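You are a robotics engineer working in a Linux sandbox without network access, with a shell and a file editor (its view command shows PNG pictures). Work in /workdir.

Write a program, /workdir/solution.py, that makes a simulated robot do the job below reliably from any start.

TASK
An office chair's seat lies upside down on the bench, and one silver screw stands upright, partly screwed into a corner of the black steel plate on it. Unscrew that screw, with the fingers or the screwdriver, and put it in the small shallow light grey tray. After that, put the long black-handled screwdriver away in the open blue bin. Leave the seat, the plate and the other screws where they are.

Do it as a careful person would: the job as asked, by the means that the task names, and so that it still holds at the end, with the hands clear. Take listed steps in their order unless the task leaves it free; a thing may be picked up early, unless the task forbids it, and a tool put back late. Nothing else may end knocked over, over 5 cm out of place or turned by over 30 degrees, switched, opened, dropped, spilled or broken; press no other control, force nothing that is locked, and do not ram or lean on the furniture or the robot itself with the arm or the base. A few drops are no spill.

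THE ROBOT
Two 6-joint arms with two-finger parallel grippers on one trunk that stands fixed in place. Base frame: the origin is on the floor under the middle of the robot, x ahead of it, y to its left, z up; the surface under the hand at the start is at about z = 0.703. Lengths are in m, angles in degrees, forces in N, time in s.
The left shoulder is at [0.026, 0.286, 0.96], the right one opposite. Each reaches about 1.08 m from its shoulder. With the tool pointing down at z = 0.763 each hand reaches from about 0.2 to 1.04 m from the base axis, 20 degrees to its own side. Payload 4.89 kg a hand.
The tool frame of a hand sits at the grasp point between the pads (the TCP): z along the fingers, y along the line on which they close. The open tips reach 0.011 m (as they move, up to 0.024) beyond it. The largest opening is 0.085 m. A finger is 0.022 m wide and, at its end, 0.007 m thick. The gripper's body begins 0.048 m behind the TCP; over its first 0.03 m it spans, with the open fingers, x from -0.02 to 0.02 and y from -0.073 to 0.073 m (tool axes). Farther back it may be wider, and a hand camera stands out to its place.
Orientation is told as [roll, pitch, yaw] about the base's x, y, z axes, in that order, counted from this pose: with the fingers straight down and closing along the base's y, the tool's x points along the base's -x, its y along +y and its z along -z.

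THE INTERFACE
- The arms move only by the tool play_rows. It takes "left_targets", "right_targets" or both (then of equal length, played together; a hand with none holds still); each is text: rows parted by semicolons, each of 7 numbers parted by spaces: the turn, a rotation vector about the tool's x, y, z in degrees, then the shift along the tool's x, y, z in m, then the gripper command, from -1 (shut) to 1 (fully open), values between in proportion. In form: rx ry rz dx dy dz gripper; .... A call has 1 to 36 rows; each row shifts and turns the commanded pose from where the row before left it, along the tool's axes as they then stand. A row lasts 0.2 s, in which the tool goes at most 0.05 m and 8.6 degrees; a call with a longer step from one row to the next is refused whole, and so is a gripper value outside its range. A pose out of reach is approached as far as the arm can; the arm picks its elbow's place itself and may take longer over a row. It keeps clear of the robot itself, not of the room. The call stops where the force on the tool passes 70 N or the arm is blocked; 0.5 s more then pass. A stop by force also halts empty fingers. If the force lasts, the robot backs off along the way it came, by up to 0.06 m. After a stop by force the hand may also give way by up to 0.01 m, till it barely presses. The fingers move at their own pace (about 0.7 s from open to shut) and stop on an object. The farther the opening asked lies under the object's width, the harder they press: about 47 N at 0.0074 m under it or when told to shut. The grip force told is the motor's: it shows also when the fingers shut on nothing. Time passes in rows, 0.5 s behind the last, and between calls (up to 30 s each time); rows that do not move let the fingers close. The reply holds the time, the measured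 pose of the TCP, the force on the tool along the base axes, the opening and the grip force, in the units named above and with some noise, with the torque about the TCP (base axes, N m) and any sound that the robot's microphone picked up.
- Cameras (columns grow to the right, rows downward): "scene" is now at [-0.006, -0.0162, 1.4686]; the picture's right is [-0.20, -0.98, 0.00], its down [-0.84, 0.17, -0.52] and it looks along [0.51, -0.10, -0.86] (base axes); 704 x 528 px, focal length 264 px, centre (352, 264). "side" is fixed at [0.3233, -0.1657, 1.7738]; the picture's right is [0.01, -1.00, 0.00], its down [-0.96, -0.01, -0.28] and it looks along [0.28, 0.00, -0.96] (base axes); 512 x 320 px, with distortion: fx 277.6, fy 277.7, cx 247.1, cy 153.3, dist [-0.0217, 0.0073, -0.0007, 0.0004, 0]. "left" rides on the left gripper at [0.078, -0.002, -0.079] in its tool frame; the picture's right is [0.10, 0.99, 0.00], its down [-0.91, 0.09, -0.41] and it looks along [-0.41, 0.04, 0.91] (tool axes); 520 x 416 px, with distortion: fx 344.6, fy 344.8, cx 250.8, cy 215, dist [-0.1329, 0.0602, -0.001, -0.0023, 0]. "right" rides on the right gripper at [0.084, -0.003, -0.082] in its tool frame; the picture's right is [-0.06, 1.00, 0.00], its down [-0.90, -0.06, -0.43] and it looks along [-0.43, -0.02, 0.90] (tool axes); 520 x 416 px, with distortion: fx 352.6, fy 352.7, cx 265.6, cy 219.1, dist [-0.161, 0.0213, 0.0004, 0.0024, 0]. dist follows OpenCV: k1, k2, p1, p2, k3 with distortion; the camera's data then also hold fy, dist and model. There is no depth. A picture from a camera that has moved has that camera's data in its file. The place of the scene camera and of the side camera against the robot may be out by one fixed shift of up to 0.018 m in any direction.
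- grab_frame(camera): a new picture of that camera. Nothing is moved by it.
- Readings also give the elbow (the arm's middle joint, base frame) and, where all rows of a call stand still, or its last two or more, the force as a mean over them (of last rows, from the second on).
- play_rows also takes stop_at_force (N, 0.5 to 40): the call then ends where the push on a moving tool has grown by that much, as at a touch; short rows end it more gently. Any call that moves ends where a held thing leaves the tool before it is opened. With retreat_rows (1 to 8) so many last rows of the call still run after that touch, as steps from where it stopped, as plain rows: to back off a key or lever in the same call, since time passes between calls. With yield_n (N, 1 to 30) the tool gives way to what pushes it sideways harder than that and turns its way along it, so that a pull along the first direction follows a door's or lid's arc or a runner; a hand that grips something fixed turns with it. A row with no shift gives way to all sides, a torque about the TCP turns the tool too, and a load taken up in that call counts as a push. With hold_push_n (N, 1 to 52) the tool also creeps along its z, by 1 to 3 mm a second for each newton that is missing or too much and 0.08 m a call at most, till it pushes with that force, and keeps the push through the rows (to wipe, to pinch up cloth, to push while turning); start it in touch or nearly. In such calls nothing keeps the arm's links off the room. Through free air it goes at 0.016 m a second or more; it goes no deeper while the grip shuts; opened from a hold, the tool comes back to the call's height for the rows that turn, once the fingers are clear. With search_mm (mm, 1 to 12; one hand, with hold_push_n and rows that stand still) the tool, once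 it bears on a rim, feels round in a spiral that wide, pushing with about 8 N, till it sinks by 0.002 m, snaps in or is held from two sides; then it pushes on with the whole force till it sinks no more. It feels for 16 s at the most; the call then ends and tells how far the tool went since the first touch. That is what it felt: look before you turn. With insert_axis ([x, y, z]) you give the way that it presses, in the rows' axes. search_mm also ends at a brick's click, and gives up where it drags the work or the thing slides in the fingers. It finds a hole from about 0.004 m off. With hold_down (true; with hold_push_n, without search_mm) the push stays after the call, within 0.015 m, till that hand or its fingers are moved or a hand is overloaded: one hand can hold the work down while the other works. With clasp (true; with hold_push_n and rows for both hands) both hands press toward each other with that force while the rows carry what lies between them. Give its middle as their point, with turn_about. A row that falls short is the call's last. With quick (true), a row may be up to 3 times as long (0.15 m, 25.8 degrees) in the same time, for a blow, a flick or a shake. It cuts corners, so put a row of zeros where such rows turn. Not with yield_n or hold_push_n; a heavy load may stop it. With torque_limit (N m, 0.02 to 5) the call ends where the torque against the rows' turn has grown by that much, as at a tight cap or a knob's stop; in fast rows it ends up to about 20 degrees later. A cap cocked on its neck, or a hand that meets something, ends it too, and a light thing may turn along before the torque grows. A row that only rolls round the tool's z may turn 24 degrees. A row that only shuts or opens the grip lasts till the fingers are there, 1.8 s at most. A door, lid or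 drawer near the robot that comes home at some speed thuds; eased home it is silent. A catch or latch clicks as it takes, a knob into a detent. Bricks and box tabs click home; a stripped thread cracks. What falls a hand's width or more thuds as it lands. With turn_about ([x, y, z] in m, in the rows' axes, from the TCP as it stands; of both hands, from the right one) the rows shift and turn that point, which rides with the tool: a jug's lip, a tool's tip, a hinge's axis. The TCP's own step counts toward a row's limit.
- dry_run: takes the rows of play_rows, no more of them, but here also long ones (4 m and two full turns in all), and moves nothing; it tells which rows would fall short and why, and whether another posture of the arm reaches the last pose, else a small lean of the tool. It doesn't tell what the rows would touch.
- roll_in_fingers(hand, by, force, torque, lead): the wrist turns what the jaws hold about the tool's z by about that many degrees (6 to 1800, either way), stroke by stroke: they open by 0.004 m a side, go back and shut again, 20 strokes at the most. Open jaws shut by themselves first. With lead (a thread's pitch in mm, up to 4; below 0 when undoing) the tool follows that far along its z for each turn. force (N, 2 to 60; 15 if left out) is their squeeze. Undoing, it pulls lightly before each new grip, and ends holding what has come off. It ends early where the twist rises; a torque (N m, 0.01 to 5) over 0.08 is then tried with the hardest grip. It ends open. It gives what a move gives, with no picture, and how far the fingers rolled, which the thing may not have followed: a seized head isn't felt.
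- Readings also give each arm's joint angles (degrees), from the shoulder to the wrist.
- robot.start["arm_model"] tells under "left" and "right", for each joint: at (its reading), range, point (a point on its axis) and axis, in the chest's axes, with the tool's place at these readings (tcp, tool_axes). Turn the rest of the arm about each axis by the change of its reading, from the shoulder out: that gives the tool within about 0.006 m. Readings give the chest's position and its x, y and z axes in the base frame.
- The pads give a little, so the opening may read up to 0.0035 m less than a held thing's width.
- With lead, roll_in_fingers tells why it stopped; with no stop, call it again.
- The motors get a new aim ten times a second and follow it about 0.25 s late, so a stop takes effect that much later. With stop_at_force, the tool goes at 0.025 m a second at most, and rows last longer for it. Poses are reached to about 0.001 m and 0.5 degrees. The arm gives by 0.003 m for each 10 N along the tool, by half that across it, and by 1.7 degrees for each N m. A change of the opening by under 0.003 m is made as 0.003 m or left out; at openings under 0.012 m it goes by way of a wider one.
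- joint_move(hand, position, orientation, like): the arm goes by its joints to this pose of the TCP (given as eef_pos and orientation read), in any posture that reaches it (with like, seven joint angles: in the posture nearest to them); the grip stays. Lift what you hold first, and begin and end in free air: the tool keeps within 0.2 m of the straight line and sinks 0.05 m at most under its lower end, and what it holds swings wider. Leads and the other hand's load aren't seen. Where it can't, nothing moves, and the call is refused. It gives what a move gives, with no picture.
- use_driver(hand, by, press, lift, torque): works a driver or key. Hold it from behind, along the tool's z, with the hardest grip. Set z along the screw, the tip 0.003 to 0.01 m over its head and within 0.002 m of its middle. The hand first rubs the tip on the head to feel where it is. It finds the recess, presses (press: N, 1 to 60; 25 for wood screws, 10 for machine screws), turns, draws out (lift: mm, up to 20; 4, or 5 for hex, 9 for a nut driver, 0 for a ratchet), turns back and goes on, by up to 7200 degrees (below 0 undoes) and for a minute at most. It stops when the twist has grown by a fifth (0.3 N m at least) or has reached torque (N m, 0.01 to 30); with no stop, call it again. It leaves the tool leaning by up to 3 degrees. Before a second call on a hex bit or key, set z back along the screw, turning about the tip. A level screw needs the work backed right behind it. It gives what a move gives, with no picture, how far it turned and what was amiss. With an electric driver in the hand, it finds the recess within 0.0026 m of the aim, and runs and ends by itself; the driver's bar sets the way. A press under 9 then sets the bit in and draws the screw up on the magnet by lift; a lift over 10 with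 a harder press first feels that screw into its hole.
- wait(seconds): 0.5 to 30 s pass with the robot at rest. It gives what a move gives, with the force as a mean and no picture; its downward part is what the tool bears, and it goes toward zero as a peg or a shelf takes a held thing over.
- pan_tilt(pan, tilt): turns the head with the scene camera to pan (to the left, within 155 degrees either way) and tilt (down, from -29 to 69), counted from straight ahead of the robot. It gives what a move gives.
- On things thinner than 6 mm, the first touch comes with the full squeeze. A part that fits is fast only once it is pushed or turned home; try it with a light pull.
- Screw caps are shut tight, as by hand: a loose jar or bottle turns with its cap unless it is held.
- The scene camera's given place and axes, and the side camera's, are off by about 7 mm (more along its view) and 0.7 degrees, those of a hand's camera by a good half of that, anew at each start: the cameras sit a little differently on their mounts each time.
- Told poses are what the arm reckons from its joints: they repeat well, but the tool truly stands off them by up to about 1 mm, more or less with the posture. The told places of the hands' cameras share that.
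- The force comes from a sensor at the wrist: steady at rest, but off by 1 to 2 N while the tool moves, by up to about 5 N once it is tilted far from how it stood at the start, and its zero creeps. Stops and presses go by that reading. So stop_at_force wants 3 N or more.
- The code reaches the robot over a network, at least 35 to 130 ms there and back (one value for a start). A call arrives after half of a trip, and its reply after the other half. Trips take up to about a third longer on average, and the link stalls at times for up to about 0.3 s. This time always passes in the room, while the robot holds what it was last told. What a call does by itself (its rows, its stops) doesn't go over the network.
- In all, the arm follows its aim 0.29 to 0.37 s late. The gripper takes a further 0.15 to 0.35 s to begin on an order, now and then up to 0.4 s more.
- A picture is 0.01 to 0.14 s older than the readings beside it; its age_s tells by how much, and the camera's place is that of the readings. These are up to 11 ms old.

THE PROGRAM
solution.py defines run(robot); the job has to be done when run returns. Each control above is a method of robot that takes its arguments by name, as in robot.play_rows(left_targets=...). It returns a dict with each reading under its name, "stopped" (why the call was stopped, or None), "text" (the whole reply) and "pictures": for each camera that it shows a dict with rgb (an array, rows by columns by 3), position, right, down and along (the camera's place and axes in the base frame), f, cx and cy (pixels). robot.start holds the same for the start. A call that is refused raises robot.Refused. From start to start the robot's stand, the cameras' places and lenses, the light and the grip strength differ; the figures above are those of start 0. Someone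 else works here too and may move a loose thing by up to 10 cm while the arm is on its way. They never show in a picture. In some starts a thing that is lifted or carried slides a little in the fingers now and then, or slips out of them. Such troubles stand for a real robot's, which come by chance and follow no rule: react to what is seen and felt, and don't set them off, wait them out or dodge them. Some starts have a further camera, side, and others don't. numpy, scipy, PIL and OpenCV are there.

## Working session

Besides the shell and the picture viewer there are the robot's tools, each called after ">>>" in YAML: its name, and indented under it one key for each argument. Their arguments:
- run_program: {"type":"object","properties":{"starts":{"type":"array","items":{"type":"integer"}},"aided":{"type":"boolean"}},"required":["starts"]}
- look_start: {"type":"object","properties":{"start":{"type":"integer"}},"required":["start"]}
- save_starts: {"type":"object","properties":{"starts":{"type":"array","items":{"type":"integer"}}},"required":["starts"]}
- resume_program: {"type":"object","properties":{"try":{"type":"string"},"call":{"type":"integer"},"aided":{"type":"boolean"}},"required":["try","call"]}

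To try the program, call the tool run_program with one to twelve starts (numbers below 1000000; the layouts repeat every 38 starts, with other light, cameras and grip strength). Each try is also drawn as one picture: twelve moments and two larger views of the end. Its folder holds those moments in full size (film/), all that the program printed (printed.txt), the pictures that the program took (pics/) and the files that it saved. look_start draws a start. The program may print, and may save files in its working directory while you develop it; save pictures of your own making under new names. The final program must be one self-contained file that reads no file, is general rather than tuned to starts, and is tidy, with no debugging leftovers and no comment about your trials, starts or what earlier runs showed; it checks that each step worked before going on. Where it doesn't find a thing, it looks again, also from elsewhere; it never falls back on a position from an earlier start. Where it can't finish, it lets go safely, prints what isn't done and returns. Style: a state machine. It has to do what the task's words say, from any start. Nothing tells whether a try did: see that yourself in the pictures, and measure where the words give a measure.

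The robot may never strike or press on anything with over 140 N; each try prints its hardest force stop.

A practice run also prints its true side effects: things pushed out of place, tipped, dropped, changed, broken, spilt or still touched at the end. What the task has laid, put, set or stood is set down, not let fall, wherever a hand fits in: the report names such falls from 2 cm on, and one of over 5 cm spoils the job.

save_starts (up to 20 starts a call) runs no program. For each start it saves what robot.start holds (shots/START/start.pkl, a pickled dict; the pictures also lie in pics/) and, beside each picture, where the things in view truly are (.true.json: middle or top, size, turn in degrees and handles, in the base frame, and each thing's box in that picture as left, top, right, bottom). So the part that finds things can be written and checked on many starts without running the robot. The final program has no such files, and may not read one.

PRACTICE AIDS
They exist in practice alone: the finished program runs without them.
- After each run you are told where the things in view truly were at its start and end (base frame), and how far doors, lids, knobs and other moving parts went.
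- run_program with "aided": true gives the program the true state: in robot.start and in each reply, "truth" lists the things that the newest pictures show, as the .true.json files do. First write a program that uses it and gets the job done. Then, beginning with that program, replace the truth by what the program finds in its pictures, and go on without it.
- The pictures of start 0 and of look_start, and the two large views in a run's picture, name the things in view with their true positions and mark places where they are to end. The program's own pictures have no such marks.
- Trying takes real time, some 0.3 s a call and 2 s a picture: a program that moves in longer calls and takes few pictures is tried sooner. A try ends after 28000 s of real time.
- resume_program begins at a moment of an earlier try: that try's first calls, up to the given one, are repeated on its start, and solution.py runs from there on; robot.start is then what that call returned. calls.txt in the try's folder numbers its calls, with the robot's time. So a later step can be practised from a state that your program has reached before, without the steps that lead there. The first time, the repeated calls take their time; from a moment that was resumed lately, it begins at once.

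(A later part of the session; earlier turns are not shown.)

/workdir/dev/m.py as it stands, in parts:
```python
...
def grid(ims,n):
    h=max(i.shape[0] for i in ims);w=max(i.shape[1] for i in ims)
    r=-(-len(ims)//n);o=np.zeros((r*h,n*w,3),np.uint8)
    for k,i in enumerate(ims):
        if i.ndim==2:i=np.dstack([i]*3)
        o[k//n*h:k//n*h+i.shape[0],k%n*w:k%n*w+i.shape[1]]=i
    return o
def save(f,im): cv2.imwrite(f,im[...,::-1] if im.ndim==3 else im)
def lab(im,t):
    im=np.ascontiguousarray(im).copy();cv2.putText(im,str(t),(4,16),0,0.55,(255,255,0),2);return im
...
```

```bash
cd /workdir && cat solution.py | sed -n 1,500p
```

```text
import numpy as np, cv2, pickle
from scipy.spatial.transform import Rotation as Rot
np.set_printoptions(precision=4,suppress=True,linewidth=200)
DOWN=np.diag([-1.,1.,-1.])
def rz(a): return Rot.from_euler('z',a,degrees=True).as_matrix()
def ry(a): return Rot.from_euler('y',a,degrees=True).as_matrix()
def rx(a): return Rot.from_euler('x',a,degrees=True).as_matrix()
def att(yaw=0,lean=0,roll=0): return rz(yaw)@ry(-lean)@rx(roll)@DOWN
class Bot:
    def __init__(s,robot):
        s.r=robot;s.last=robot.start;s.grip={h:float(np.clip(robot.start[h+'_opening']/0.085*2-1,-1,1)) for h in('left','right')};s.log=[];s.seen={};s.cmd={}
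    def pose(s,h):
        return np.array(s.last[h+'_eef_pos']),Rot.from_euler('xyz',s.last[h+'_orientation'],degrees=True).as_matrix()@DOWN
    def rows(s,h,way,step=.04,turn=8):
        p,R=s.cmd.get(h) or s.pose(h);out=[]
        for w in way:
            q,Q=np.array(w[0],float),w[1];g=w[2] if len(w)>2 else s.grip[h]
            s.grip[h]=g
            rv=Rot.from_matrix(R.T@Q).as_rotvec(degrees=True)
            n=max(1,int(np.ceil(max(np.linalg.norm(q-p)/step,np.linalg.norm(rv)/turn))))
            d=(q-p)/n
            for i in range(n):
                out.append([*(rv/n),*(R.T@d),g]);R=R@Rot.from_rotvec(rv/n,degrees=True).as_matrix()
            p=q
        s.cmd[h]=(p,R)
        return out
    def play(s,h,rows,**kw):
        for i in range(0,len(rows),36):
            s.last=s.r.play_rows(**{h+'_targets':'; '.join(' '.join('%.5f'%v for v in r) for r in rows[i:i+36])},**kw)
            for x in s.last.get('truth',[]):
                if x['name'] in('screw tray','blue parts bin','long cross-head screwdriver','mobile phone'):
                    o=s.seen.get(x['name'],x['centre']);s.seen[x['name']]=x['centre']
                    if np.linalg.norm(np.subtract(o,x['centre']))>.004 and ('driver' not in x['name'] or s.last['left_gripper_force']<3): print('MOVED',x['name'],o,x['centre'],s.last['time'],s.last[h+'_eef_pos'],len(s.log))
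            for ln in s.last['text'].split('\n'):
                if not ln.startswith(('time','left','right','chest','head','stopped')): print('TEXT',ln)
            if s.last['stopped']: print('STOP',s.last['stopped']);s.cmd.pop(h,None);break
        return s.last
    def go(s,h,*way,step=.04,turn=8,**kw): return s.play(h,s.rows(h,way,step,turn),**kw)
    def jaw(s,h,w,n=1):
        s.grip[h]=float(np.clip(w/0.085*2-1,-1,1));return s.play(h,[[0]*6+[s.grip[h]]]*n)
    def pic(s,c,tag=''):
        r=s.r.grab_frame(camera=c)
        s.log.append(dict(tag=tag,cam=c,pic=r['pictures'][c],truth=r.get('truth'),read={k:v for k,v in s.last.items() if k not in('pictures','truth','text')}));return r
    def st(s,h,t=''):
        l=s.last;print(t,'t',l['time'],l[h+'_eef_pos'],l[h+'_orientation'],'F',l[h+'_ft_force'],'M',l[h+'_moment'],'op',l[h+'_opening'],l[h+'_gripper_force'],l[h+'_joint angles'])
    def dump(s): pickle.dump(s.log,open('log.pkl','wb'))
def find(T,n,c=lambda x:True):
    if isinstance(T,dict): T=T['things']
    for x in T:
        if x['name']==n and c(x): return x
Z=np.array([0,0,1.])
BASE={'left':np.array([.06,.42,.96]),'right':np.array([.06,-.42,.96])}
def slack(h,p,R):
    w=p-.242*R[:,2]-BASE[h];off=-.134 if h=='left' else .134
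    a=np.arctan2(w[1],w[0])-np.arcsin(off/np.hypot(w[0],w[1]));n=np.array([-np.sin(a),np.cos(a),0])
    ax=np.cross(R[:,2],n);ax/=np.linalg.norm(ax)
    return .817-np.linalg.norm(w-.1*ax-off*n)
def reach(h,p,R,pivot=None):
    p=np.array(p,float);pivot=p if pivot is None else pivot
    d=p-BASE[h];ax=np.cross(d,Z);ax/=np.linalg.norm(ax)
    for a in range(0,45):
        T=Rot.from_rotvec(ax*a,degrees=True).as_matrix();q=pivot+T@(p-pivot)
        if slack(h,q,T@R)>.008: break
    return q,T@R
def view(h,t,dist,yaw,lean):
    R=att(yaw,lean);c=np.array([.08,0,-.08])+dist*np.array([-.38,0,.925])
    return reach(h,np.array(t)-R@c,R,np.array(t))
from scipy.optimize import least_squares
import time
def hand_balls(w):
    a=np.arccos(((.0502-(.0854-w)/2)-.0132)/.0575);d=a-.871
    fy,fz=.0132+.0575*np.cos(a),-.077+.0575*np.sin(a)
    kn=np.array([.0306+.0317*np.cos(d-.119),-.083+.0317*np.sin(d-.119)]);heel=np.array([fy+.018,fz-.0065])
    B=[]
    for sx in(-1,1):
        for sy in(-1,1):
            for t in np.linspace(0,1,4): y,z=kn+(heel-kn)*t;B.append((sx*.009,sy*y,z,.0065))
            B.append((sx*.008,sy*(w/2+.004),fz+.041,.004));B.append((sx*.006,sy*(w/2+.007),fz+.015,.007))
            for sz in(-1,1): B.append((.084+.010*(sx*.91-sz*.41),sy*.010,-.093+.010*(sx*.41+sz*.91),.006))
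    B+=[(0,0,-.10,.04),(0,0,-.14,.042),(0,0,-.18,.045),(.06,0,-.115,.008),(-.045,0,-.12,.015)]
    return np.array(B)
DR=np.array([(-.106,.003),(-.06,.003),(0,.009),(.04,.014),(.07,.018),(.092,.018)])
def clear(P,r,W,L,H):
    x,y,z=P[...,0],np.abs(P[...,1]),P[...,2]
    wall=np.interp(z,[0,H],[.0075,.0035]);over=2*np.maximum(0,z-r-H-.002)
    side=W/2-wall-y+over-r
    back=L/2-wall-x-np.interp(z+r,[H-.06,H-.03],[0,.012])+over-r
    front=np.maximum(L/2-wall+x+over,np.minimum(z-.53*H,W/2-.016-y))-r
    return np.stack([side,back,front,z-r+.005])
def plan(W,L,H,p,R,w,ths):
    hb=hand_balls(w+.005);B=np.vstack([np.c_[hb[:,:3]@R.T+p,hb[:,3]],np.c_[DR[:,0],0*DR,DR[:,1]]])
    hs=.023+np.arange(12)*.0125
    def cl(q):
        q=q.reshape(-1,5);M=Rot.from_euler('xyz',q[:,2:]*10).as_matrix()
        return clear(np.einsum('nij,kj->nki',M,B[:,:3])+np.c_[q[:,:2],hs][:,None],B[:,3],W,L,H)
    def res(q):
        c=cl(q);Q=q.reshape(-1,5)
        e=np.sqrt((np.logaddexp(0,-c/.003)**2).sum((0,2)))*2
        return np.r_[e,np.diff(Q,axis=0).ravel()*25,Q[:,2]*1.5,Q[:,3]*1.5,Q[0,3]*30]
    o=min((least_squares(res,np.tile([0,0,0,0,np.radians(th)/10],len(hs)),max_nfev=40) for th in ths),key=lambda o:o.cost)
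    Q=o.x.reshape(-1,5);print('plan',cl(o.x).min(),Q[0,:2],np.degrees(Q[0,2:]*10))
    M=Rot.from_euler('xyz',Q[:,2:]*10).as_matrix()
    return [(m@p+[q[0],q[1],z],m@R) for m,q,z in zip(M,Q,hs)][::-1]
def run(robot):
    b=Bot(robot)
    import contextlib
    try:
        with open('out.txt','w') as f,contextlib.redirect_stdout(f): job(robot,b)
    finally: b.dump()
def job(robot,b):
    h='left';T=[];g=lambda w:w/.085*2-1
    def pic(c,t):
        T[:0]=b.pic(c,t)['truth']
    def go(h,pr,*g,**k):
        b.go(h,(*pr,*g),pr,**k)
        if h in b.cmd and b.last[h+'_gripper_force']<3:
            (p,R),(q,Q)=b.cmd[h],b.pose(h);b.cmd[h]=((p+q)/2,R@Rot.from_rotvec(Rot.from_matrix(R.T@Q).as_rotvec()/2).as_matrix())
        if np.linalg.norm(b.pose(h)[0]-pr[0])>.003: b.st(h,'short %s'%pr[0])
    def rel(h,d,**k):
        p,R=b.cmd.get(h) or b.pose(h);b.go(h,(p+d,R),(p+d,R),**k)
    def show(t,n):
        p,R=b.pose(h)
        for x in b.log[-1]['truth']:
            if n in x['name']: print('  ',t,x['name'],x['centre'],x['yaw'],x['tilt'],'tool',(np.array(x['centre'])-p)@R)
    b.last=robot.pan_tilt(pan=0,tilt=48);pic('scene','scene0')
    go('right',([.42,-.58,1.12],att(45,10)));pic('right','right0')
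    go(h,([.66,.15,1.18],att(0,10)));pic(h,'wide')
    c=np.array(find(T,'long cross-head screwdriver')['centre'])+[0,.10,-.01]
    for yaw,lean in((0,8),(0,8),(0,-4)):
        p,R=view(h,c,.38,yaw,lean);p=p+[0,(.06,-.07,0)[len(b.log)-3],0]
        go(h,reach(h,p,R));pic(h,'over')
    sc=find(T,'machine screw',lambda x:x['tilt']<10)
    top=np.array([*sc['centre'][:2],sc['foot_top_z'][1]]);seat=sc['yaw']+90;print('screw',top,seat)
    for yaw,lean,ht in((seat+25,0,.16),(seat+45,20,.06),(seat+85,0,.06),(seat+5,0,.06)):
        R=att(yaw,lean);go(h,reach(h,top-R[:,2]*ht,R,top),-1);pic(h,'screw')
    def at(yaw,ht): return reach(h,top+ht*Z,att(yaw),top-.003*Z)
    lo,hi=seat+5,seat+85
    go(h,at(lo,.034));go(h,at(lo,.015),step=.001,stop_at_force=3);b.st(h,'touch %.4f'%(b.pose(h)[0][2]-top[2]))
    go(h,at(lo,.034));b.jaw(h,.022);go(h,at(lo,.0155),step=.005,stop_at_force=5);pic(h,'between')
    for k in range(30):
        b.jaw(h,.010);z0=b.pose(h)[0][2];p,R=at(hi,.0155);p[2]=z0+.0002
        go(h,(p,R));b.st(h,' turned');z0=b.pose(h)[0][2];top[2]+=.0002
        rel(h,.003*Z)
        if b.pose(h)[0][2]-z0>.002: print('free',k);break
        rel(h,-.003*Z);b.jaw(h,.022);go(h,at(lo,.0155))
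    rel(h,.03*Z,step=.005,stop_at_force=6);pic(h,'held');b.st(h,'lift')
    go(h,at(seat+45,.12));pic(h,'held');
    tr=find(T,'screw tray')['centre']
    go(h,view(h,tr,.30,-20,-5));pic(h,'tray');pic('scene','scene1');show('t1','tray');b.st(h)
    tr=find(T,'screw tray')['centre']
    go(h,view(h,tr,.20,-20,15));pic(h,'tray');show('t2','screw')
    t=find(T,'screw tray');R=att(t['yaw']+90,25);spot=np.array([*t['centre'][:2],t['foot_top_z'][0]+.002])+rz(t['yaw']+90)@[.014,0,0]
    p,R=reach(h,spot-R[:,2]*.0445,R,spot);go(h,(p+.015*Z,R));pic(h,'traylow');go(h,(p-.006*Z,R),step=.001,stop_at_force=3);b.st(h,'down %s'%p);pic(h,'traylow')
    b.jaw(h,.022,2);rel(h,.05*Z);go(h,view(h,tr,.22,-20,0));pic(h,'tray');show('t3','screw')
    go(h,view(h,tr,.36,-20,0))
    dr=find(T,'long cross-head screwdriver')['centre']
    go(h,view(h,dr,.36,-10,0),1);pic(h,'driver');show('d1','driver')
    d=find(T,'long cross-head screwdriver');yaw=(d['yaw']+90)%180-90
    go(h,view(h,d['centre'],.26,yaw,10));pic(h,'driver');show('d2','driver')
    for ht in(.12,.06,0):
        d=find(T,'long cross-head screwdriver');yaw=(d['yaw']+90)%180-90;D=rz(d['yaw']);c=np.array(d['centre'])
        neck=c+D[:,0]*.005;p,R=reach(h,neck+.015*Z,att(yaw),neck)
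        go(h,(p+ht*Z,R),g(.04),**(dict(stop_at_force=5) if ht==0 else {}));pic(h,'driverlow');show('d3','driver')
    b.jaw(h,0);b.st(h,'grip');w=b.last[h+'_opening'];pic(h,'dheld');show('d4','driver');p,R=b.pose(h);pd,Rd=D.T@(p-c),D.T@R
    rel(h,.03*Z,stop_at_force=8);go(h,reach(h,p+[-.05,-.02,.15],R));pic(h,'dheld');show('d5','driver');b.st(h,'lifted')
    bn=find(T,'blue parts bin');a=bn['yaw']+90
    go(h,view(h,bn['centre'],.40,a+35,-5));pic(h,'binheld');show('b1','bin');show('b1','driver')
    bn=find(T,'blue parts bin');a=bn['yaw']+90;o=np.array([*bn['centre'][:2],bn['foot_top_z'][0]]);th=0 if abs(d['yaw'])<90 else 180
    way=[(rz(a)@p+o,rz(a)@R) for p,R in plan(*bn['size'],pd,Rd,w,(th+25,))]
    go(h,(way[0][0]+.02*Z,way[0][1]));pic(h,'binlow');pic('scene','scene2');show('b2','bin');show('b2','driver')
    b.go(h,*way,(way[-1][0]-.012*Z,way[-1][1]),stop_at_force=4);b.st(h,'in %s'%way[-1][0]);pic(h,'inbin');show('b3','bin');show('b3','driver')
    b.jaw(h,w+.008,2);pic(h,'inbin');show('b4','driver')
    z=b.pose(h)[0][2];b.go(h,*[x for x in way[::-1] if x[0][2]>z+.004],stop_at_force=6)
    for dy,lean,ds in((0,-15,.42),(35,5,.42),(-35,5,.42)):
        go(h,view(h,bn['centre'],ds,a+dy,lean));b.jaw(h,.085);pic(h,'bin')
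    show('b5','bin');show('b5','driver')
```

```bash
cd /workdir && for d in runs/008_start*; do echo == $d; grep -E "MOVED|TEXT|STOP|short|free|t3" $d/out.txt | cut -c1-220 | head -20; done
```

```text
== runs/008_start114
STOP stopped in row 15 (left hand): the force on the tool changed by as much as was asked; the commanded pose now lies on the row's line, as far along as the tool got
short [0.886 0.084 0.817] t 24.7 [0.8859, 0.0836, 0.8262] [-0.1, 0.1, 17.7] F [-0.2, 0.4, 1.4] M [-0.07, -0.07, 0.02] op 0.0 47.6 [13.5, 67.8, 0.0, 29.8, 97.6, 89.8, 31.2]
free 9
STOP stopped in row 18 (left hand): the force on the tool changed by as much as was asked; the commanded pose now lies on the row's line, as far along as the tool got
short [ 0.6963 -0.2311  0.7393] t 150.7 [0.6973, -0.2312, 0.7473] [0.0, -25.1, 13.0] F [1.2, -0.2, 0.5] M [0.03, 0.11, 0.06] op 0.0137 25.9 [42.5, 70.0, 0.0, 44.9, 129.7, 110.5, 52.8]
   t3 long cross-head screwdriver [0.888, 0.012, 0.791] 175.0 88 tool [-0.0973  0.2917  0.0462]
   t3 machine screw [0.707, -0.23, 0.712] -79.0 81 tool [-0.0088  0.0028  0.1255]
   t3 machine screw [0.685, -0.202, 0.712] -136.0 81 tool [0.0214 0.0217 0.1254]
   t3 screw tray [0.701, -0.23, 0.714] -77.0 0 tool [-0.0032  0.0008  0.1235]
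   t3 machine screw [0.713, -0.258, 0.712] -16.0 81 tool [-0.024  -0.0215  0.1256]
   t3 machine screw [0.717, -0.209, 0.712] 19.0 81 tool [-0.0111  0.026   0.1255]
   t3 machine screw [0.676, -0.255, 0.712] -18.0 81 tool [ 0.0119 -0.0312  0.1255]
short [0.8828 0.0126 0.926 ] t 164.2 [0.8758, 0.0137, 0.9289] [-0.2, -2.8, -4.9] F [0.0, 0.2, 0.8] M [-0.02, 0.01, 0.03] op 0.04 0.1 [18.1, 73.4, 0.0, 4.1, 80.3, 90.4, 13.2]
short [0.8828 0.0126 0.866 ] t 165.6 [0.8793, 0.0129, 0.8672] [-0.3, -1.6, -4.9] F [-0.1, 0.6, -0.1] M [-0.08, -0.02, 0.02] op 0.04 0.0 [18.0, 73.3, 0.0, 13.2, 88.1, 90.1, 13.1]
STOP stopped in row 13 (left hand): the force on the tool changed by as much as was asked; the commanded pose now lies on the row's line, as far along as the tool got
== runs/008_start115
STOP stopped in row 16 (left hand): the force on the tool changed by as much as was asked; the commanded pose now lies on the row's line, as far along as the tool got
short [0.848 0.2   0.819] t 26.8 [0.8479, 0.1993, 0.8272] [-0.1, 0.0, 22.8] F [0.2, 0.4, 0.1] M [-0.05, 0.03, 0.0] op 0.0 84.1 [6.2, 53.5, 0.0, 57.9, 111.6, 89.9, 29.0]
free 9
STOP stopped in row 14 (left hand): the force on the tool changed by as much as was asked; the commanded pose now lies on the row's line, as far along as the tool got
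short [ 0.6904 -0.1292  0.7403] t 149.8 [0.6895, -0.1288, 0.7485] [0.1, -25.2, 14.6] F [0.1, 1.5, 1.9] M [-0.18, 0.1, -0.06] op 0.0133 31.2 [37.5, 58.9, 0.0, 68.7, 143.6, 109.7, 49.3]
   t3 long cross-head screwdriver [0.848, 0.15, 0.792] -176.0 88 tool [-0.0522  0.3137  0.0457]
   t3 machine screw [0.696, -0.125, 0.713] -78.0 81 tool [-0.0036  0.0036  0.1259]
   t3 machine screw [0.677, -0.1, 0.713] -134.0 81 tool [0.0229 0.0206 0.1259]
   t3 screw tray [0.695, -0.128, 0.715] -75.0 0 tool [-0.0036  0.0004  0.1239]
   t3 machine screw [0.71, -0.106, 0.713] 21.0 81 tool [-0.0102  0.0262  0.1258]
   t3 machine screw [0.708, -0.155, 0.713] -14.0 81 tool [-0.0251 -0.0205  0.1259]
   t3 machine screw [0.67, -0.154, 0.713] -17.0 81 tool [ 0.011  -0.0326  0.126 ]
STOP stopped in row 13 (left hand): the force on the tool changed by as much as was asked; the commanded pose now lies on the row's line, as far along as the tool got
== runs/008_start117
STOP stopped in row 14 (left hand): the force on the tool changed by as much as was asked; the commanded pose now lies on the row's line, as far along as the tool got
short [0.9405 0.1155 0.8049] t 25.5 [0.9392, 0.1165, 0.8139] [-2.7, -4.1, 14.9] F [0.2, -0.2, 0.8] M [0.03, 0.04, 0.01] op 0.0 43.9 [10.6, 74.1, 0.0, 20.3, 99.3, 89.3, 25.5]
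free 9
STOP stopped in row 17 (left hand): the force on the tool changed by as much as was asked; the commanded pose now lies on the row's line, as far along as the tool got
short [ 0.7492 -0.1798  0.7273] t 145.3 [0.7486, -0.1803, 0.7357] [-0.1, -25.3, -2.0] F [1.1, -0.7, 1.0] M [0.12, 0.19, 0.04] op 0.0132 17.9 [36.3, 68.2, 0.0, 52.5, 142.1, 103.9, 31.7]
   t3 long cross-head screwdriver [0.924, 0.049, 0.779] -27.0 88 tool [-0.086   0.2722  0.0454]
   t3 machine screw [0.756, -0.182, 0.699] -95.0 81 tool [-0.0061 -0.0018  0.1263]
   t3 machine screw [0.745, -0.149, 0.699] -150.0 81 tool [0.0155 0.0255 0.1258]
   t3 screw tray [0.754, -0.18, 0.702] -92.0 0 tool [-0.0036 -0.0006  0.1233]
   t3 machine screw [0.774, -0.163, 0.699] 5.0 81 tool [-0.0165  0.0223  0.1263]
   t3 machine screw [0.758, -0.21, 0.699] -30.0 81 tool [-0.0176 -0.0274  0.1266]
   t3 machine screw [0.723, -0.198, 0.699] -33.0 81 tool [ 0.0194 -0.0281  0.1262]
short [0.9268 0.0475 0.9139] t 157.1 [0.9206, 0.0501, 0.9155] [0.4, -7.5, -27.0] F [0.3, -0.3, 0.3] M [0.06, 0.07, 0.02] op 0.04 0.0 [14.7, 76.5, 0.0, 1.1, 85.0, 88.8, -12.2]
short [0.9268 0.0475 0.8539] t 158.4 [0.9241, 0.0493, 0.8544] [0.4, -7.3, -27.0] F [0.6, -0.8, -0.2] M [0.12, 0.09, 0.01] op 0.04 0.1 [14.7, 73.9, 0.0, 15.5, 96.6, 88.8, -12.2]
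STOP stopped in row 13 (left hand): the force on the tool changed by as much as was asked; the commanded pose now lies on the row's line, as far along as the tool got
MOVED long cross-head screwdriver [0.483, -0.06, 0.707] [0.486, -0.064, 0.707] 188.4 [0.475, -0.056, 0.8681] 31
== runs/008_start118
STOP stopped in row 14 (left hand): the force on the tool changed by as much as was asked; the commanded pose now lies on the row's line, as far along as the tool got
short [0.852 0.279 0.818] t 26.4 [0.8526, 0.2786, 0.8272] [0.1, 0.1, 26.9] F [0.6, -0.3, 0.9] M [0.04, 0.08, 0.01] op 0.0 50.1 [0.6, 51.8, 0.0, 61.3, 112.9, 90.0, 27.5]
free 9
STOP stopped in row 16 (left hand): the force on the tool changed by as much as was asked; the commanded pose now lies on the row's line, as far along as the tool got
short [ 0.7312 -0.0667  0.7403] t 155.7 [0.7316, -0.0668, 0.7484] [0.0, -25.3, 8.0] F [2.3, -1.0, 2.4] M [0.18, 0.33, 0.06] op 0.0132 19.5 [31.2, 57.2, 0.0, 73.9, 151.3, 105.7, 36.3]
   t3 long cross-head screwdriver [0.87, 0.226, 0.792] 1.0 88 tool [-0.0301  0.3199  0.0465]
   t3 machine screw [0.737, -0.064, 0.713] -85.0 81 tool [-0.0037  0.002   0.1255]
   t3 machine screw [0.722, -0.037, 0.713] -140.0 81 tool [0.0195 0.0223 0.1255]
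   t3 screw tray [0.736, -0.066, 0.715] -82.0 0 tool [-0.0035 -0.0002  0.1235]
   t3 machine screw [0.754, -0.046, 0.713] 15.0 81 tool [-0.0136  0.0247  0.1255]
   t3 machine screw [0.746, -0.095, 0.713] -20.0 81 tool [-0.0228 -0.0241  0.1255]
   t3 machine screw [0.709, -0.089, 0.713] -23.0 81 tool [ 0.0141 -0.031   0.1255]
STOP stopped in row 13 (left hand): the force on the tool changed by as much as was asked; the commanded pose now lies on the row's line, as far along as the tool got
MOVED long cross-head screwdriver [0.445, 0.03, 0.736] [0.441, 0.029, 0.721] 194.3 [0.4495, 0.0325, 0.7492] 30
== runs/008_start120
STOP stopped in row 14 (left hand): the force on the tool changed by as much as was asked; the commanded pose now lies on the row's line, as far along as the tool got
short [0.9317 0.1391 0.813 ] t 27.2 [0.9313, 0.139, 0.823] [-1.0, -1.1, 16.2] F [0.8, 0.0, 0.8] M [-0.02, 0.06, -0.01] op 0.0 70.5 [9.3, 73.7, 0.0, 18.8, 93.9, 89.6, 25.5]
free 9
STOP stopped in row 16 (left hand): the force on the tool changed by as much as was asked; the commanded pose now lies on the row's line, as far along as the tool got
short [ 0.7392 -0.1787  0.7353] t 154.6 [0.7406, -0.1792, 0.7439] [0.1, -25.3, 8.0] F [0.4, -0.6, 0.2] M [0.07, -0.01, 0.03] op 0.0136 28.0 [37.6, 68.0, 0.0, 50.7, 136.9, 107.9, 42.8]
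   t3 long cross-head screwdriver [0.922, 0.097, 0.787] 170.0 88 tool [-0.0788  0.3188  0.0444]
   t3 machine screw [0.748, -0.178, 0.708] -83.0 81 tool [-0.0079  0.0016  0.1253]
   t3 machine screw [0.73, -0.148, 0.708] -141.0 81 tool [0.0191 0.0238 0.1252]
   t3 screw tray [0.744, -0.178, 0.71] -82.0 0 tool [-0.0042  0.0003  0.1233]
   t3 machine screw [0.762, -0.158, 0.708] 14.0 81 tool [-0.0144  0.0252  0.1251]
   t3 machine screw [0.753, -0.207, 0.708] -21.0 81 tool [-0.0224 -0.024   0.1253]
   t3 machine screw [0.716, -0.201, 0.708] -24.0 81 tool [ 0.0144 -0.0308  0.1255]
short [0.9168 0.098  0.922 ] t 167.8 [0.9123, 0.0985, 0.9243] [0.0, -2.3, -9.9] F [-0.5, -0.1, -0.1] M [0.02, -0.07, 0.01] op 0.0403 0.0 [12.2, 75.0, 0.0, 1.4, 78.7, 90.1, 2.3]
STOP stopped in row 13 (left hand): the force on the tool changed by as much as was asked; the commanded pose now lies on the row's line, as far along as the tool got
MOVED long cross-head screwdriver [0.498, -0.021, 0.726] [0.501, -0.02, 0.716] 193.6 [0.4926, -0.0214, 0.7409] 30
== runs/008_start121
STOP stopped in row 15 (left hand): the force on the tool changed by as much as was asked; the commanded pose now lies on the row's line, as far along as the tool got
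short [0.882 0.159 0.813] t 25.7 [0.8822, 0.1595, 0.8216] [-0.2, 0.0, 19.3] F [-0.4, -0.4, 0.7] M [0.06, -0.03, 0.01] op 0.0 34.6 [8.6, 61.3, 0.0, 43.6, 105.0, 89.8, 27.9]
free 9
MOVED blue parts bin [0.463, -0.058, 0.765] [0.42, -0.052, 0.765] 145.3 [0.6999, -0.1562, 0.7553] 16
STOP stopped in row 16 (left hand): the force on the tool changed by as much as was asked; the commanded pose now lies on the row's line, as far along as the tool got
short [ 0.6993 -0.1561  0.7343] t 149.2 [0.7004, -0.1565, 0.7436] [0.1, -25.0, -11.1] F [-0.3, 0.4, 0.7] M [-0.08, -0.01, -0.02] op 0.0136 17.4 [36.0, 60.1, 0.0, 69.1, 152.2, 100.3, 22.8]
   t3 long cross-head screwdriver [0.875, 0.093, 0.786] 4.0 88 tool [-0.0799  0.2934  0.0465]
   t3 machine screw [0.706, -0.157, 0.707] -104.0 81 tool [-0.0061  0.0007  0.125 ]
   t3 machine screw [0.701, -0.125, 0.707] -160.0 81 tool [0.0095 0.0291 0.1251]
   t3 screw tray [0.704, -0.157, 0.709] -101.0 0 tool [-0.0042  0.      0.123 ]
   t3 machine screw [0.703, -0.188, 0.707] -40.0 81 tool [-0.0138 -0.0295  0.1249]
   t3 machine screw [0.727, -0.144, 0.707] -5.0 81 tool [-0.0214  0.0201  0.125 ]
   t3 machine screw [0.671, -0.17, 0.707] -43.0 81 tool [ 0.0224 -0.0234  0.125 ]
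STOP stopped in row 13 (left hand): the force on the tool changed by as much as was asked; the commanded pose now lies on the row's line, as far along as the tool got
== runs/008_start122
STOP stopped in row 14 (left hand): the force on the tool changed by as much as was asked; the commanded pose now lies on the row's line, as far along as the tool got
short [0.871 0.118 0.813] t 26.0 [0.8702, 0.1183, 0.8216] [-0.2, 0.0, 16.3] F [-0.1, -0.6, 1.0] M [0.1, -0.01, 0.02] op 0.0 75.5 [11.5, 61.7, 0.0, 42.8, 104.6, 89.8, 27.7]
free 9
STOP stopped in row 17 (left hand): the force on the tool changed by as much as was asked; the commanded pose now lies on the row's line, as far along as the tool got
short [ 0.6842 -0.2023  0.7353] t 154.3 [0.6859, -0.2025, 0.7432] [0.2, -25.1, 3.0] F [-1.0, -0.9, 0.6] M [0.18, -0.22, 0.07] op 0.0136 23.3 [40.8, 64.4, 0.0, 58.6, 141.5, 107.3, 41.0]
   t3 long cross-head screwdriver [0.869, 0.031, 0.787] -30.0 88 tool [-0.0929  0.2804  0.0451]
   t3 machine screw [0.689, -0.202, 0.708] -89.0 81 tool [-0.0038  0.0002  0.1256]
   t3 machine screw [0.677, -0.172, 0.708] -145.0 81 tool [0.0177 0.0243 0.1256]
   t3 screw tray [0.689, -0.202, 0.71] -87.0 0 tool [-0.0038  0.0002  0.1236]
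   t3 machine screw [0.708, -0.184, 0.708] 10.0 81 tool [-0.0155  0.0236  0.1254]
   t3 machine screw [0.696, -0.232, 0.708] -25.0 81 tool [-0.0207 -0.0256  0.1256]
   t3 machine screw [0.66, -0.223, 0.708] -28.0 81 tool [ 0.0162 -0.0294  0.1258]
STOP stopped in row 13 (left hand): the force on the tool changed by as much as was asked; the commanded pose now lies on the row's line, as far along as the tool got
== runs/008_start124
STOP stopped in row 14 (left hand): the force on the tool changed by as much as was asked; the commanded pose now lies on the row's line, as far along as the tool got
short [0.856 0.211 0.806] t 26.3 [0.8563, 0.2105, 0.8154] [0.0, 0.0, 23.0] F [-0.2, 0.4, 1.0] M [-0.08, -0.05, 0.01] op 0.0 56.4 [5.4, 55.1, 0.0, 56.7, 111.8, 90.0, 28.3]
free 9
STOP stopped in row 19 (left hand): the force on the tool changed by as much as was asked; the commanded pose now lies on the row's line, as far along as the tool got
short [ 0.6933 -0.1201  0.7283] t 152.2 [0.6926, -0.1198, 0.7356] [-0.1, -25.0, 13.1] F [-0.4, 0.1, 0.1] M [-0.05, -0.11, -0.02] op 0.0132 18.6 [36.6, 59.4, 0.0, 70.3, 146.6, 108.7, 46.9]
   t3 long cross-head screwdriver [0.876, 0.148, 0.78] -155.0 88 tool [-0.0786  0.3115  0.0454]
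   t3 machine screw [0.7, -0.118, 0.701] -83.0 81 tool [-0.0054  0.0013  0.1251]
   t3 machine screw [0.682, -0.091, 0.701] -136.0 81 tool [0.0208 0.0204 0.1251]
   t3 screw tray [0.698, -0.119, 0.703] -77.0 0 tool [-0.0038 -0.0004  0.1231]
   t3 machine screw [0.714, -0.098, 0.701] 19.0 81 tool [-0.0116  0.0249  0.125 ]
   t3 machine screw [0.71, -0.147, 0.701] -16.0 81 tool [-0.0248 -0.0225  0.1251]
   t3 machine screw [0.673, -0.144, 0.701] -18.0 81 tool [ 0.011  -0.0325  0.1252]
STOP stopped in row 13 (left hand): the force on the tool changed by as much as was asked; the commanded pose now lies on the row's line, as far along as the tool got
MOVED long cross-head screwdriver [0.453, -0.043, 0.726] [0.457, -0.041, 0.708] 191.0 [0.448, -0.0441, 0.7386] 30
TEXT heard: thud
== runs/008_start125
STOP stopped in row 14 (left hand): the force on the tool changed by as much as was asked; the commanded pose now lies on the row's line, as far along as the tool got
short [0.875 0.259 0.822] t 26.4 [0.8751, 0.2595, 0.8313] [0.0, 0.3, 23.8] F [-0.9, 0.4, 1.0] M [-0.05, -0.13, 0.01] op 0.0 63.9 [1.8, 55.5, 0.0, 53.5, 108.7, 89.8, 25.6]
free 9
STOP stopped in row 18 (left hand): the force on the tool changed by as much as was asked; the commanded pose now lies on the row's line, as far along as the tool got
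short [ 0.7246 -0.0739  0.7443] t 154.2 [0.724, -0.0739, 0.7522] [-0.4, -24.9, 22.9] F [0.0, 0.2, -0.2] M [0.0, -0.04, -0.02] op 0.0132 20.1 [33.1, 58.0, 0.0, 69.5, 142.4, 110.2, 53.3]
   t3 long cross-head screwdriver [0.901, 0.195, 0.796] -170.0 88 tool [-0.075   0.3091  0.0484]
   t3 machine screw [0.724, -0.068, 0.717] -73.0 81 tool [0.0029 0.0014 0.1259]
   t3 machine screw [0.708, -0.048, 0.717] -125.0 81 tool [0.0247 0.0149 0.126 ]
   t3 machine screw [0.741, -0.049, 0.717] 30.0 81 tool [-0.0067  0.025   0.126 ]
   t3 screw tray [0.729, -0.073, 0.719] -67.0 0 tool [-0.0035 -0.0016  0.1239]
   t3 machine screw [0.746, -0.098, 0.717] -5.0 81 tool [-0.028  -0.0194  0.1258]
   t3 machine screw [0.709, -0.102, 0.717] -8.0 81 tool [ 0.0055 -0.0356  0.1257]
STOP stopped in row 13 (left hand): the force on the tool changed by as much as was asked; the commanded pose now lies on the row's line, as far along as the tool got
== runs/008_start85
STOP stopped in row 15 (left hand): the force on the tool changed by as much as was asked; the commanded pose now lies on the row's line, as far along as the tool got
short [0.9543 0.1069 0.8228] t 26.2 [0.9526, 0.1072, 0.8314] [-5.3, -7.5, 16.2] F [-0.7, -0.2, 1.8] M [0.04, -0.1, 0.0] op 0.0 29.1 [10.8, 73.5, 0.0, 20.2, 102.8, 88.7, 26.8]
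free 9
STOP stopped in row 14 (left hand): the force on the tool changed by as much as was asked; the commanded pose now lies on the row's line, as far along as the tool got
short [ 0.7562 -0.2032  0.7453] t 154.2 [0.757, -0.2037, 0.7562] [0.0, -25.2, 2.1] F [-1.4, 0.6, 2.3] M [-0.09, -0.1, -0.05] op 0.0132 18.4 [37.6, 70.7, 0.0, 43.2, 133.9, 105.8, 36.9]
   t3 long cross-head screwdriver [0.946, 0.056, 0.797] 175.0 88 tool [-0.0927  0.3044  0.0439]
   t3 machine screw [0.762, -0.204, 0.717] -82.0 81 tool [-0.0047 -0.0011  0.1263]
   t3 machine screw [0.75, -0.173, 0.717] -146.0 81 tool [0.0173 0.0238 0.1241]
   t3 machine screw [0.779, -0.185, 0.717] 4.0 81 tool [-0.014   0.0226  0.1263]
   t3 screw tray [0.761, -0.203, 0.72] -88.0 0 tool [-0.0036 -0.0006  0.1232]
   t3 machine screw [0.731, -0.223, 0.717] -29.0 81 tool [ 0.0178 -0.0296  0.1255]
   t3 machine screw [0.767, -0.233, 0.717] -26.0 81 tool [-0.0193 -0.0265  0.1279]
short [0.9388 0.0573 0.9318] t 166.8 [0.9279, 0.0588, 0.9368] [-1.8, -9.2, -4.9] F [-1.2, -0.3, 0.9] M [0.06, -0.14, 0.0] op 0.04 0.1 [14.4, 75.0, 0.0, 1.9, 86.2, 89.8, 9.3]
short [0.9388 0.0573 0.8718] t 168.3 [0.9337, 0.0575, 0.8739] [-2.5, -9.0, -4.8] F [-0.5, 0.1, 1.7] M [0.0, -0.04, 0.0] op 0.04 0.0 [14.1, 72.7, 0.0, 15.8, 97.8, 89.0, 9.2]
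short [0.9388 0.0573 0.8118] t 171.8 [0.9362, 0.0578, 0.8135] [-2.6, -8.5, -4.8] F [-0.3, 0.6, 1.3] M [-0.07, -0.01, -0.01] op 0.04 0.0 [14.0, 75.3, 0.0, 19.3, 103.4, 88.8, 9.1]
short [ 0.4667 -0.1194  1.0682] t 181.1 [0.4643, -0.1198, 1.0661] [-0.1, 4.7, 46.0] F [-0.1, -0.1, -0.4] M [0.06, -0.05, 0.0] op 0.0196 36.1 [40.0, 23.3, 0.0, 73.0, 96.0, 85.3, 86.0]
STOP stopped in row 13 (left hand): the force on the tool changed by as much as was asked; the commanded pose now lies on the row's line, as far along as the tool got
```

```bash
cd /workdir && for s in 124 118 114; do echo == $s; sed -n '/^grip/,$p' runs/008_start$s/out.txt | cut -c1-200; done; ls runs/008_start124 runs/008_start124/pics
```

```text
== 124
grip t 172.5 [0.8713, 0.1463, 0.7954] [0.1, 0.0, 25.1] F [-0.2, 0.3, 0.4] M [-0.05, -0.03, -0.02] op 0.0195 66.5 [9.7, 61.7, 0.0, 46.8, 108.5, 90.1, 34.8]
   d4 long cross-head screwdriver [0.876, 0.149, 0.78] -154.0 88 tool [-0.0054  0.0004  0.0154]
   d5 long cross-head screwdriver [0.826, 0.129, 0.93] -154.0 88 tool [-0.0051  0.0001  0.0157]
lifted t 176.5 [0.8214, 0.1267, 0.9457] [0.0, -0.1, 25.1] F [0.2, 0.2, -1.6] M [-0.05, -0.01, -0.01] op 0.0195 66.2 [11.6, 48.2, 0.0, 49.9, 98.2, 90.1, 36.8]
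   b1 blue parts bin [0.453, -0.047, 0.75] -104.0 0 tool [-0.0715 -0.001   0.2897]
   b1 scrubbing brush [0.558, -0.592, 0.734] -93.0 0 tool [ 0.026  -0.5471  0.3133]
   b1 long cross-head screwdriver [0.413, -0.062, 1.032] 14.0 92 tool [-0.0043  0.      0.0125]
plan 0.009266471863528095 [-0.0004  0.0023] [ -0.5368  -0.6648 207.344 ]
   b2 blue parts bin [0.453, -0.047, 0.75] -104.0 0 tool [-0.0051 -0.0022  0.1381]
   b2 scrubbing brush [0.558, -0.592, 0.734] -93.0 0 tool [-0.0013 -0.5572  0.1531]
   b2 long cross-head screwdriver [0.452, -0.045, 0.875] 9.0 97 tool [-0.0045  0.0002  0.0131]
STOP stopped in row 13 (left hand): the force on the tool changed by as much as was asked; the commanded pose now lies on the row's line, as far along as the tool got
in [ 0.4485 -0.0455  0.7305] t 189.4 [0.4481, -0.044, 0.7383] [0.6, 0.9, 12.9] F [0.4, 0.1, -0.8] M [-0.03, 0.01, -0.01] op 0.0195 66.5 [37.2, 37.6, 0.0, 105.7, 142.3, 89.7, 50.0]
   b3 blue parts bin [0.453, -0.047, 0.75] -104.0 0 tool [-0.0039 -0.0039 -0.0118]
   b3 scrubbing brush [0.558, -0.592, 0.734] -93.0 0 tool [ 0.0151 -0.5587 -0.0013]
   b3 long cross-head screwdriver [0.453, -0.043, 0.726] 12.0 97 tool [-0.0052 -0.0002  0.0122]
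MOVED long cross-head screwdriver [0.453, -0.043, 0.726] [0.457, -0.041, 0.708] 191.0 [0.448, -0.0441, 0.7386] 30
TEXT heard: thud
   b4 long cross-head screwdriver [0.457, -0.041, 0.708] -167.0 85 tool [-0.0099  0.0004  0.0305]
   b5 blue parts bin [0.453, -0.047, 0.75] -104.0 0 tool [-0.0797  0.0003  0.3082]
   b5 scrubbing brush [0.558, -0.592, 0.734] -93.0 0 tool [-0.5567 -0.278   0.366 ]
   b5 long cross-head screwdriver [0.457, -0.041, 0.708] -167.0 85 tool [-0.0741  0.0072  0.3499]
== 118
grip t 175.2 [0.875, 0.2258, 0.8068] [-0.4, -0.1, 1.0] F [1.0, -1.3, 0.9] M [0.12, 0.15, -0.02] op 0.0192 60.0 [4.1, 57.8, 0.0, 52.8, 110.7, 89.6, 5.1]
   d4 long cross-head screwdriver [0.87, 0.225, 0.792] 3.0 88 tool [ 0.005  -0.0006  0.0148]
   d5 long cross-head screwdriver [0.82, 0.206, 0.943] 168.0 92 tool [ 0.0054 -0.0005  0.0138]
lifted t 179.2 [0.8254, 0.2067, 0.9568] [-0.4, 0.0, 1.0] F [0.2, -0.9, -0.9] M [0.15, 0.08, -0.03] op 0.0192 59.2 [5.8, 44.2, 0.0, 55.4, 99.6, 89.6, 6.8]
   b1 blue parts bin [0.447, 0.033, 0.769] -102.0 0 tool [-0.0721 -0.0002  0.292 ]
   b1 scrubbing brush [0.569, -0.542, 0.746] -81.0 0 tool [ 0.0368 -0.5772  0.327 ]
   b1 long cross-head screwdriver [0.399, 0.014, 1.054] -163.0 100 tool [ 0.0052 -0.      0.0128]
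plan 0.00881327525700408 [-0.0016 -0.0035] [-1.3487 -0.5468 31.8588]
   b2 blue parts bin [0.447, 0.033, 0.769] -102.0 0 tool [-0.0066 -0.0009  0.1319]
   b2 scrubbing brush [0.569, -0.542, 0.746] -81.0 0 tool [ 0.0984 -0.5788  0.1647]
   b2 long cross-head screwdriver [0.437, 0.031, 0.889] -171.0 98 tool [ 0.0053 -0.0006  0.0121]
STOP stopped in row 13 (left hand): the force on the tool changed by as much as was asked; the commanded pose now lies on the row's line, as far along as the tool got
in [0.4492 0.0316 0.7418] t 192.3 [0.4495, 0.0324, 0.749] [-1.8, -0.4, 19.9] F [0.4, -0.5, -0.4] M [0.08, 0.11, -0.03] op 0.0192 60.3 [30.4, 31.4, 0.0, 117.3, 150.2, 89.2, 50.3]
   b3 blue parts bin [0.447, 0.033, 0.769] -102.0 0 tool [ 0.002   0.0008 -0.02  ]
   b3 scrubbing brush [0.569, -0.542, 0.746] -81.0 0 tool [ 0.0832 -0.5804  0.0207]
   b3 long cross-head screwdriver [0.445, 0.03, 0.736] -170.0 96 tool [ 0.0051 -0.0003  0.013 ]
MOVED long cross-head screwdriver [0.445, 0.03, 0.736] [0.441, 0.029, 0.721] 194.3 [0.4495, 0.0325, 0.7492] 30
   b4 long cross-head screwdriver [0.441, 0.029, 0.721] 29.0 85 tool [0.0094 0.0005 0.0281]
   b5 blue parts bin [0.447, 0.033, 0.769] -102.0 0 tool [-0.0795  0.0005  0.3081]
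   b5 scrubbing brush [0.569, -0.542, 0.746] -81.0 0 tool [-0.5787 -0.3031  0.3759]
   b5 long cross-head screwdriver [0.441, 0.029, 0.721] 29.0 85 tool [-0.0741 -0.0065  0.3558]
== 114
grip t 170.7 [0.8823, 0.0132, 0.8066] [-0.3, -1.2, -4.9] F [-0.4, -0.1, 0.5] M [0.0, -0.05, 0.01] op 0.0196 66.7 [17.9, 75.3, 0.0, 17.8, 94.3, 89.9, 13.0]
   d4 long cross-head screwdriver [0.888, 0.012, 0.791] 171.0 88 tool [-0.0055 -0.0006  0.0157]
   d5 long cross-head screwdriver [0.838, -0.008, 0.941] 171.0 88 tool [-0.006  -0.0007  0.0159]
lifted t 174.6 [0.8318, -0.0067, 0.9568] [-0.3, -1.2, -4.9] F [0.1, 0.3, -1.0] M [-0.03, -0.03, 0.01] op 0.0196 66.6 [20.2, 62.2, 0.0, 22.2, 85.7, 90.0, 15.3]
   b1 blue parts bin [0.452, -0.129, 0.762] -87.0 0 tool [-0.0721 -0.0021  0.2904]
   b1 scrubbing brush [0.483, -0.657, 0.745] -132.0 0 tool [ 0.2251 -0.438   0.332 ]
   b1 long cross-head screwdriver [0.418, -0.154, 1.041] -147.0 82 tool [-0.0058 -0.      0.0162]
plan 0.010046425879624985 [0.001 0.004] [ -1.5384  -0.8706 209.2652]
   b2 blue parts bin [0.452, -0.129, 0.762] -87.0 0 tool [-0.0018 -0.0099  0.137 ]
   b2 scrubbing brush [0.483, -0.657, 0.745] -132.0 0 tool [ 0.2729 -0.4623  0.1379]
   b2 long cross-head screwdriver [0.448, -0.123, 0.883] 174.0 88 tool [-0.0055 -0.0006  0.0162]
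STOP stopped in row 13 (left hand): the force on the tool changed by as much as was asked; the commanded pose now lies on the row's line, as far along as the tool got
in [ 0.448  -0.1277  0.7417] t 188.1 [0.4474, -0.1267, 0.7347] [1.1, -0.1, 32.3] F [0.0, -0.1, -0.3] M [0.05, -0.05, 0.02] op 0.0196 66.6 [43.3, 43.9, 0.0, 93.2, 136.1, 90.4, 75.6]
   b3 blue parts bin [0.452, -0.129, 0.762] -87.0 0 tool [-0.0027 -0.0039 -0.0274]
   b3 scrubbing brush [0.483, -0.657, 0.745] -132.0 0 tool [ 0.2533 -0.467  -0.0197]
   b3 long cross-head screwdriver [0.452, -0.124, 0.719] -174.0 87 tool [-0.0053 -0.0005  0.0157]
   b4 long cross-head screwdriver [0.452, -0.124, 0.72] -149.0 88 tool [-0.0053 -0.0005  0.0148]
   b5 blue parts bin [0.452, -0.129, 0.762] -87.0 0 tool [-0.0806 -0.0003  0.3086]
   b5 scrubbing brush [0.483, -0.657, 0.745] -132.0 0 tool [-0.3842 -0.4316  0.3519]
   b5 long cross-head screwdriver [0.452, -0.124, 0.72] -149.0 88 tool [-0.0745  0.004   0.3503]
runs/008_start124:
calls.txt
film
film.png
log.pkl
out.txt
pics
printed.txt
solution.py

runs/008_start124/pics:
000_left.json
000_left.png
000_right.json
000_right.png
000_scene.json
000_scene.png
000_side.json
000_side.png
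002_scene.json
002_scene.png
004_right.json
004_right.png
007_left.json
007_left.png
009_left.json
009_left.png
011_left.json
011_left.png
014_left.json
014_left.png
016_left.json
016_left.png
018_left.json
018_left.png
021_left.json
021_left.png
023_left.json
023_left.png
030_left.json
030_left.png
108_left.json
108_left.png
110_left.json
110_left.png
112_left.json
112_left.png
113_scene.json
113_scene.png
115_left.json
115_left.png
117_left.json
117_left.png
120_left.json
120_left.png
124_left.json
124_left.png
128_left.json
128_left.png
130_left.json
130_left.png
132_left.json
132_left.png
134_left.json
134_left.png
137_left.json
137_left.png
139_left.json
139_left.png
142_left.json
142_left.png
144_left.json
144_left.png
147_left.json
147_left.png
148_scene.json
148_scene.png
150_left.json
150_left.png
152_left.json
152_left.png
157_left.json
157_left.png
160_left.json
160_left.png
164_left.json
164_left.png
```

```bash
cd /workdir && cat > dev/ds.py <<'EOF'
import glob,pickle,sys
sys.path.insert(0,'/workdir/dev')
from m import *
def runs(pat='00[678]'): return sorted(glob.glob(f'/workdir/runs/{pat}_start*/log.pkl'))
def L(f): return pickle.load(open(f,'rb'))
def tags(log,*t): return [e for e in log if e['tag'] in t]
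def truth(log,upto):
    T=[]
    for e in log:
        T[:0]=e['truth'] or []
        if e is upto: break
    return T
EOF
cd dev && python -c "
from ds import *
log=L('/workdir/runs/008_start124/log.pkl')
ims=[lab(e['pic']['rgb'],e['tag']) for e in log if e['cam']!='scene']
save('../v/a.png',grid(ims[:12],4));save('../v/b.png',grid(ims[12:24],4));save('../v/c.png',grid(ims[24:],4))
"
```

```text
(no output)
```

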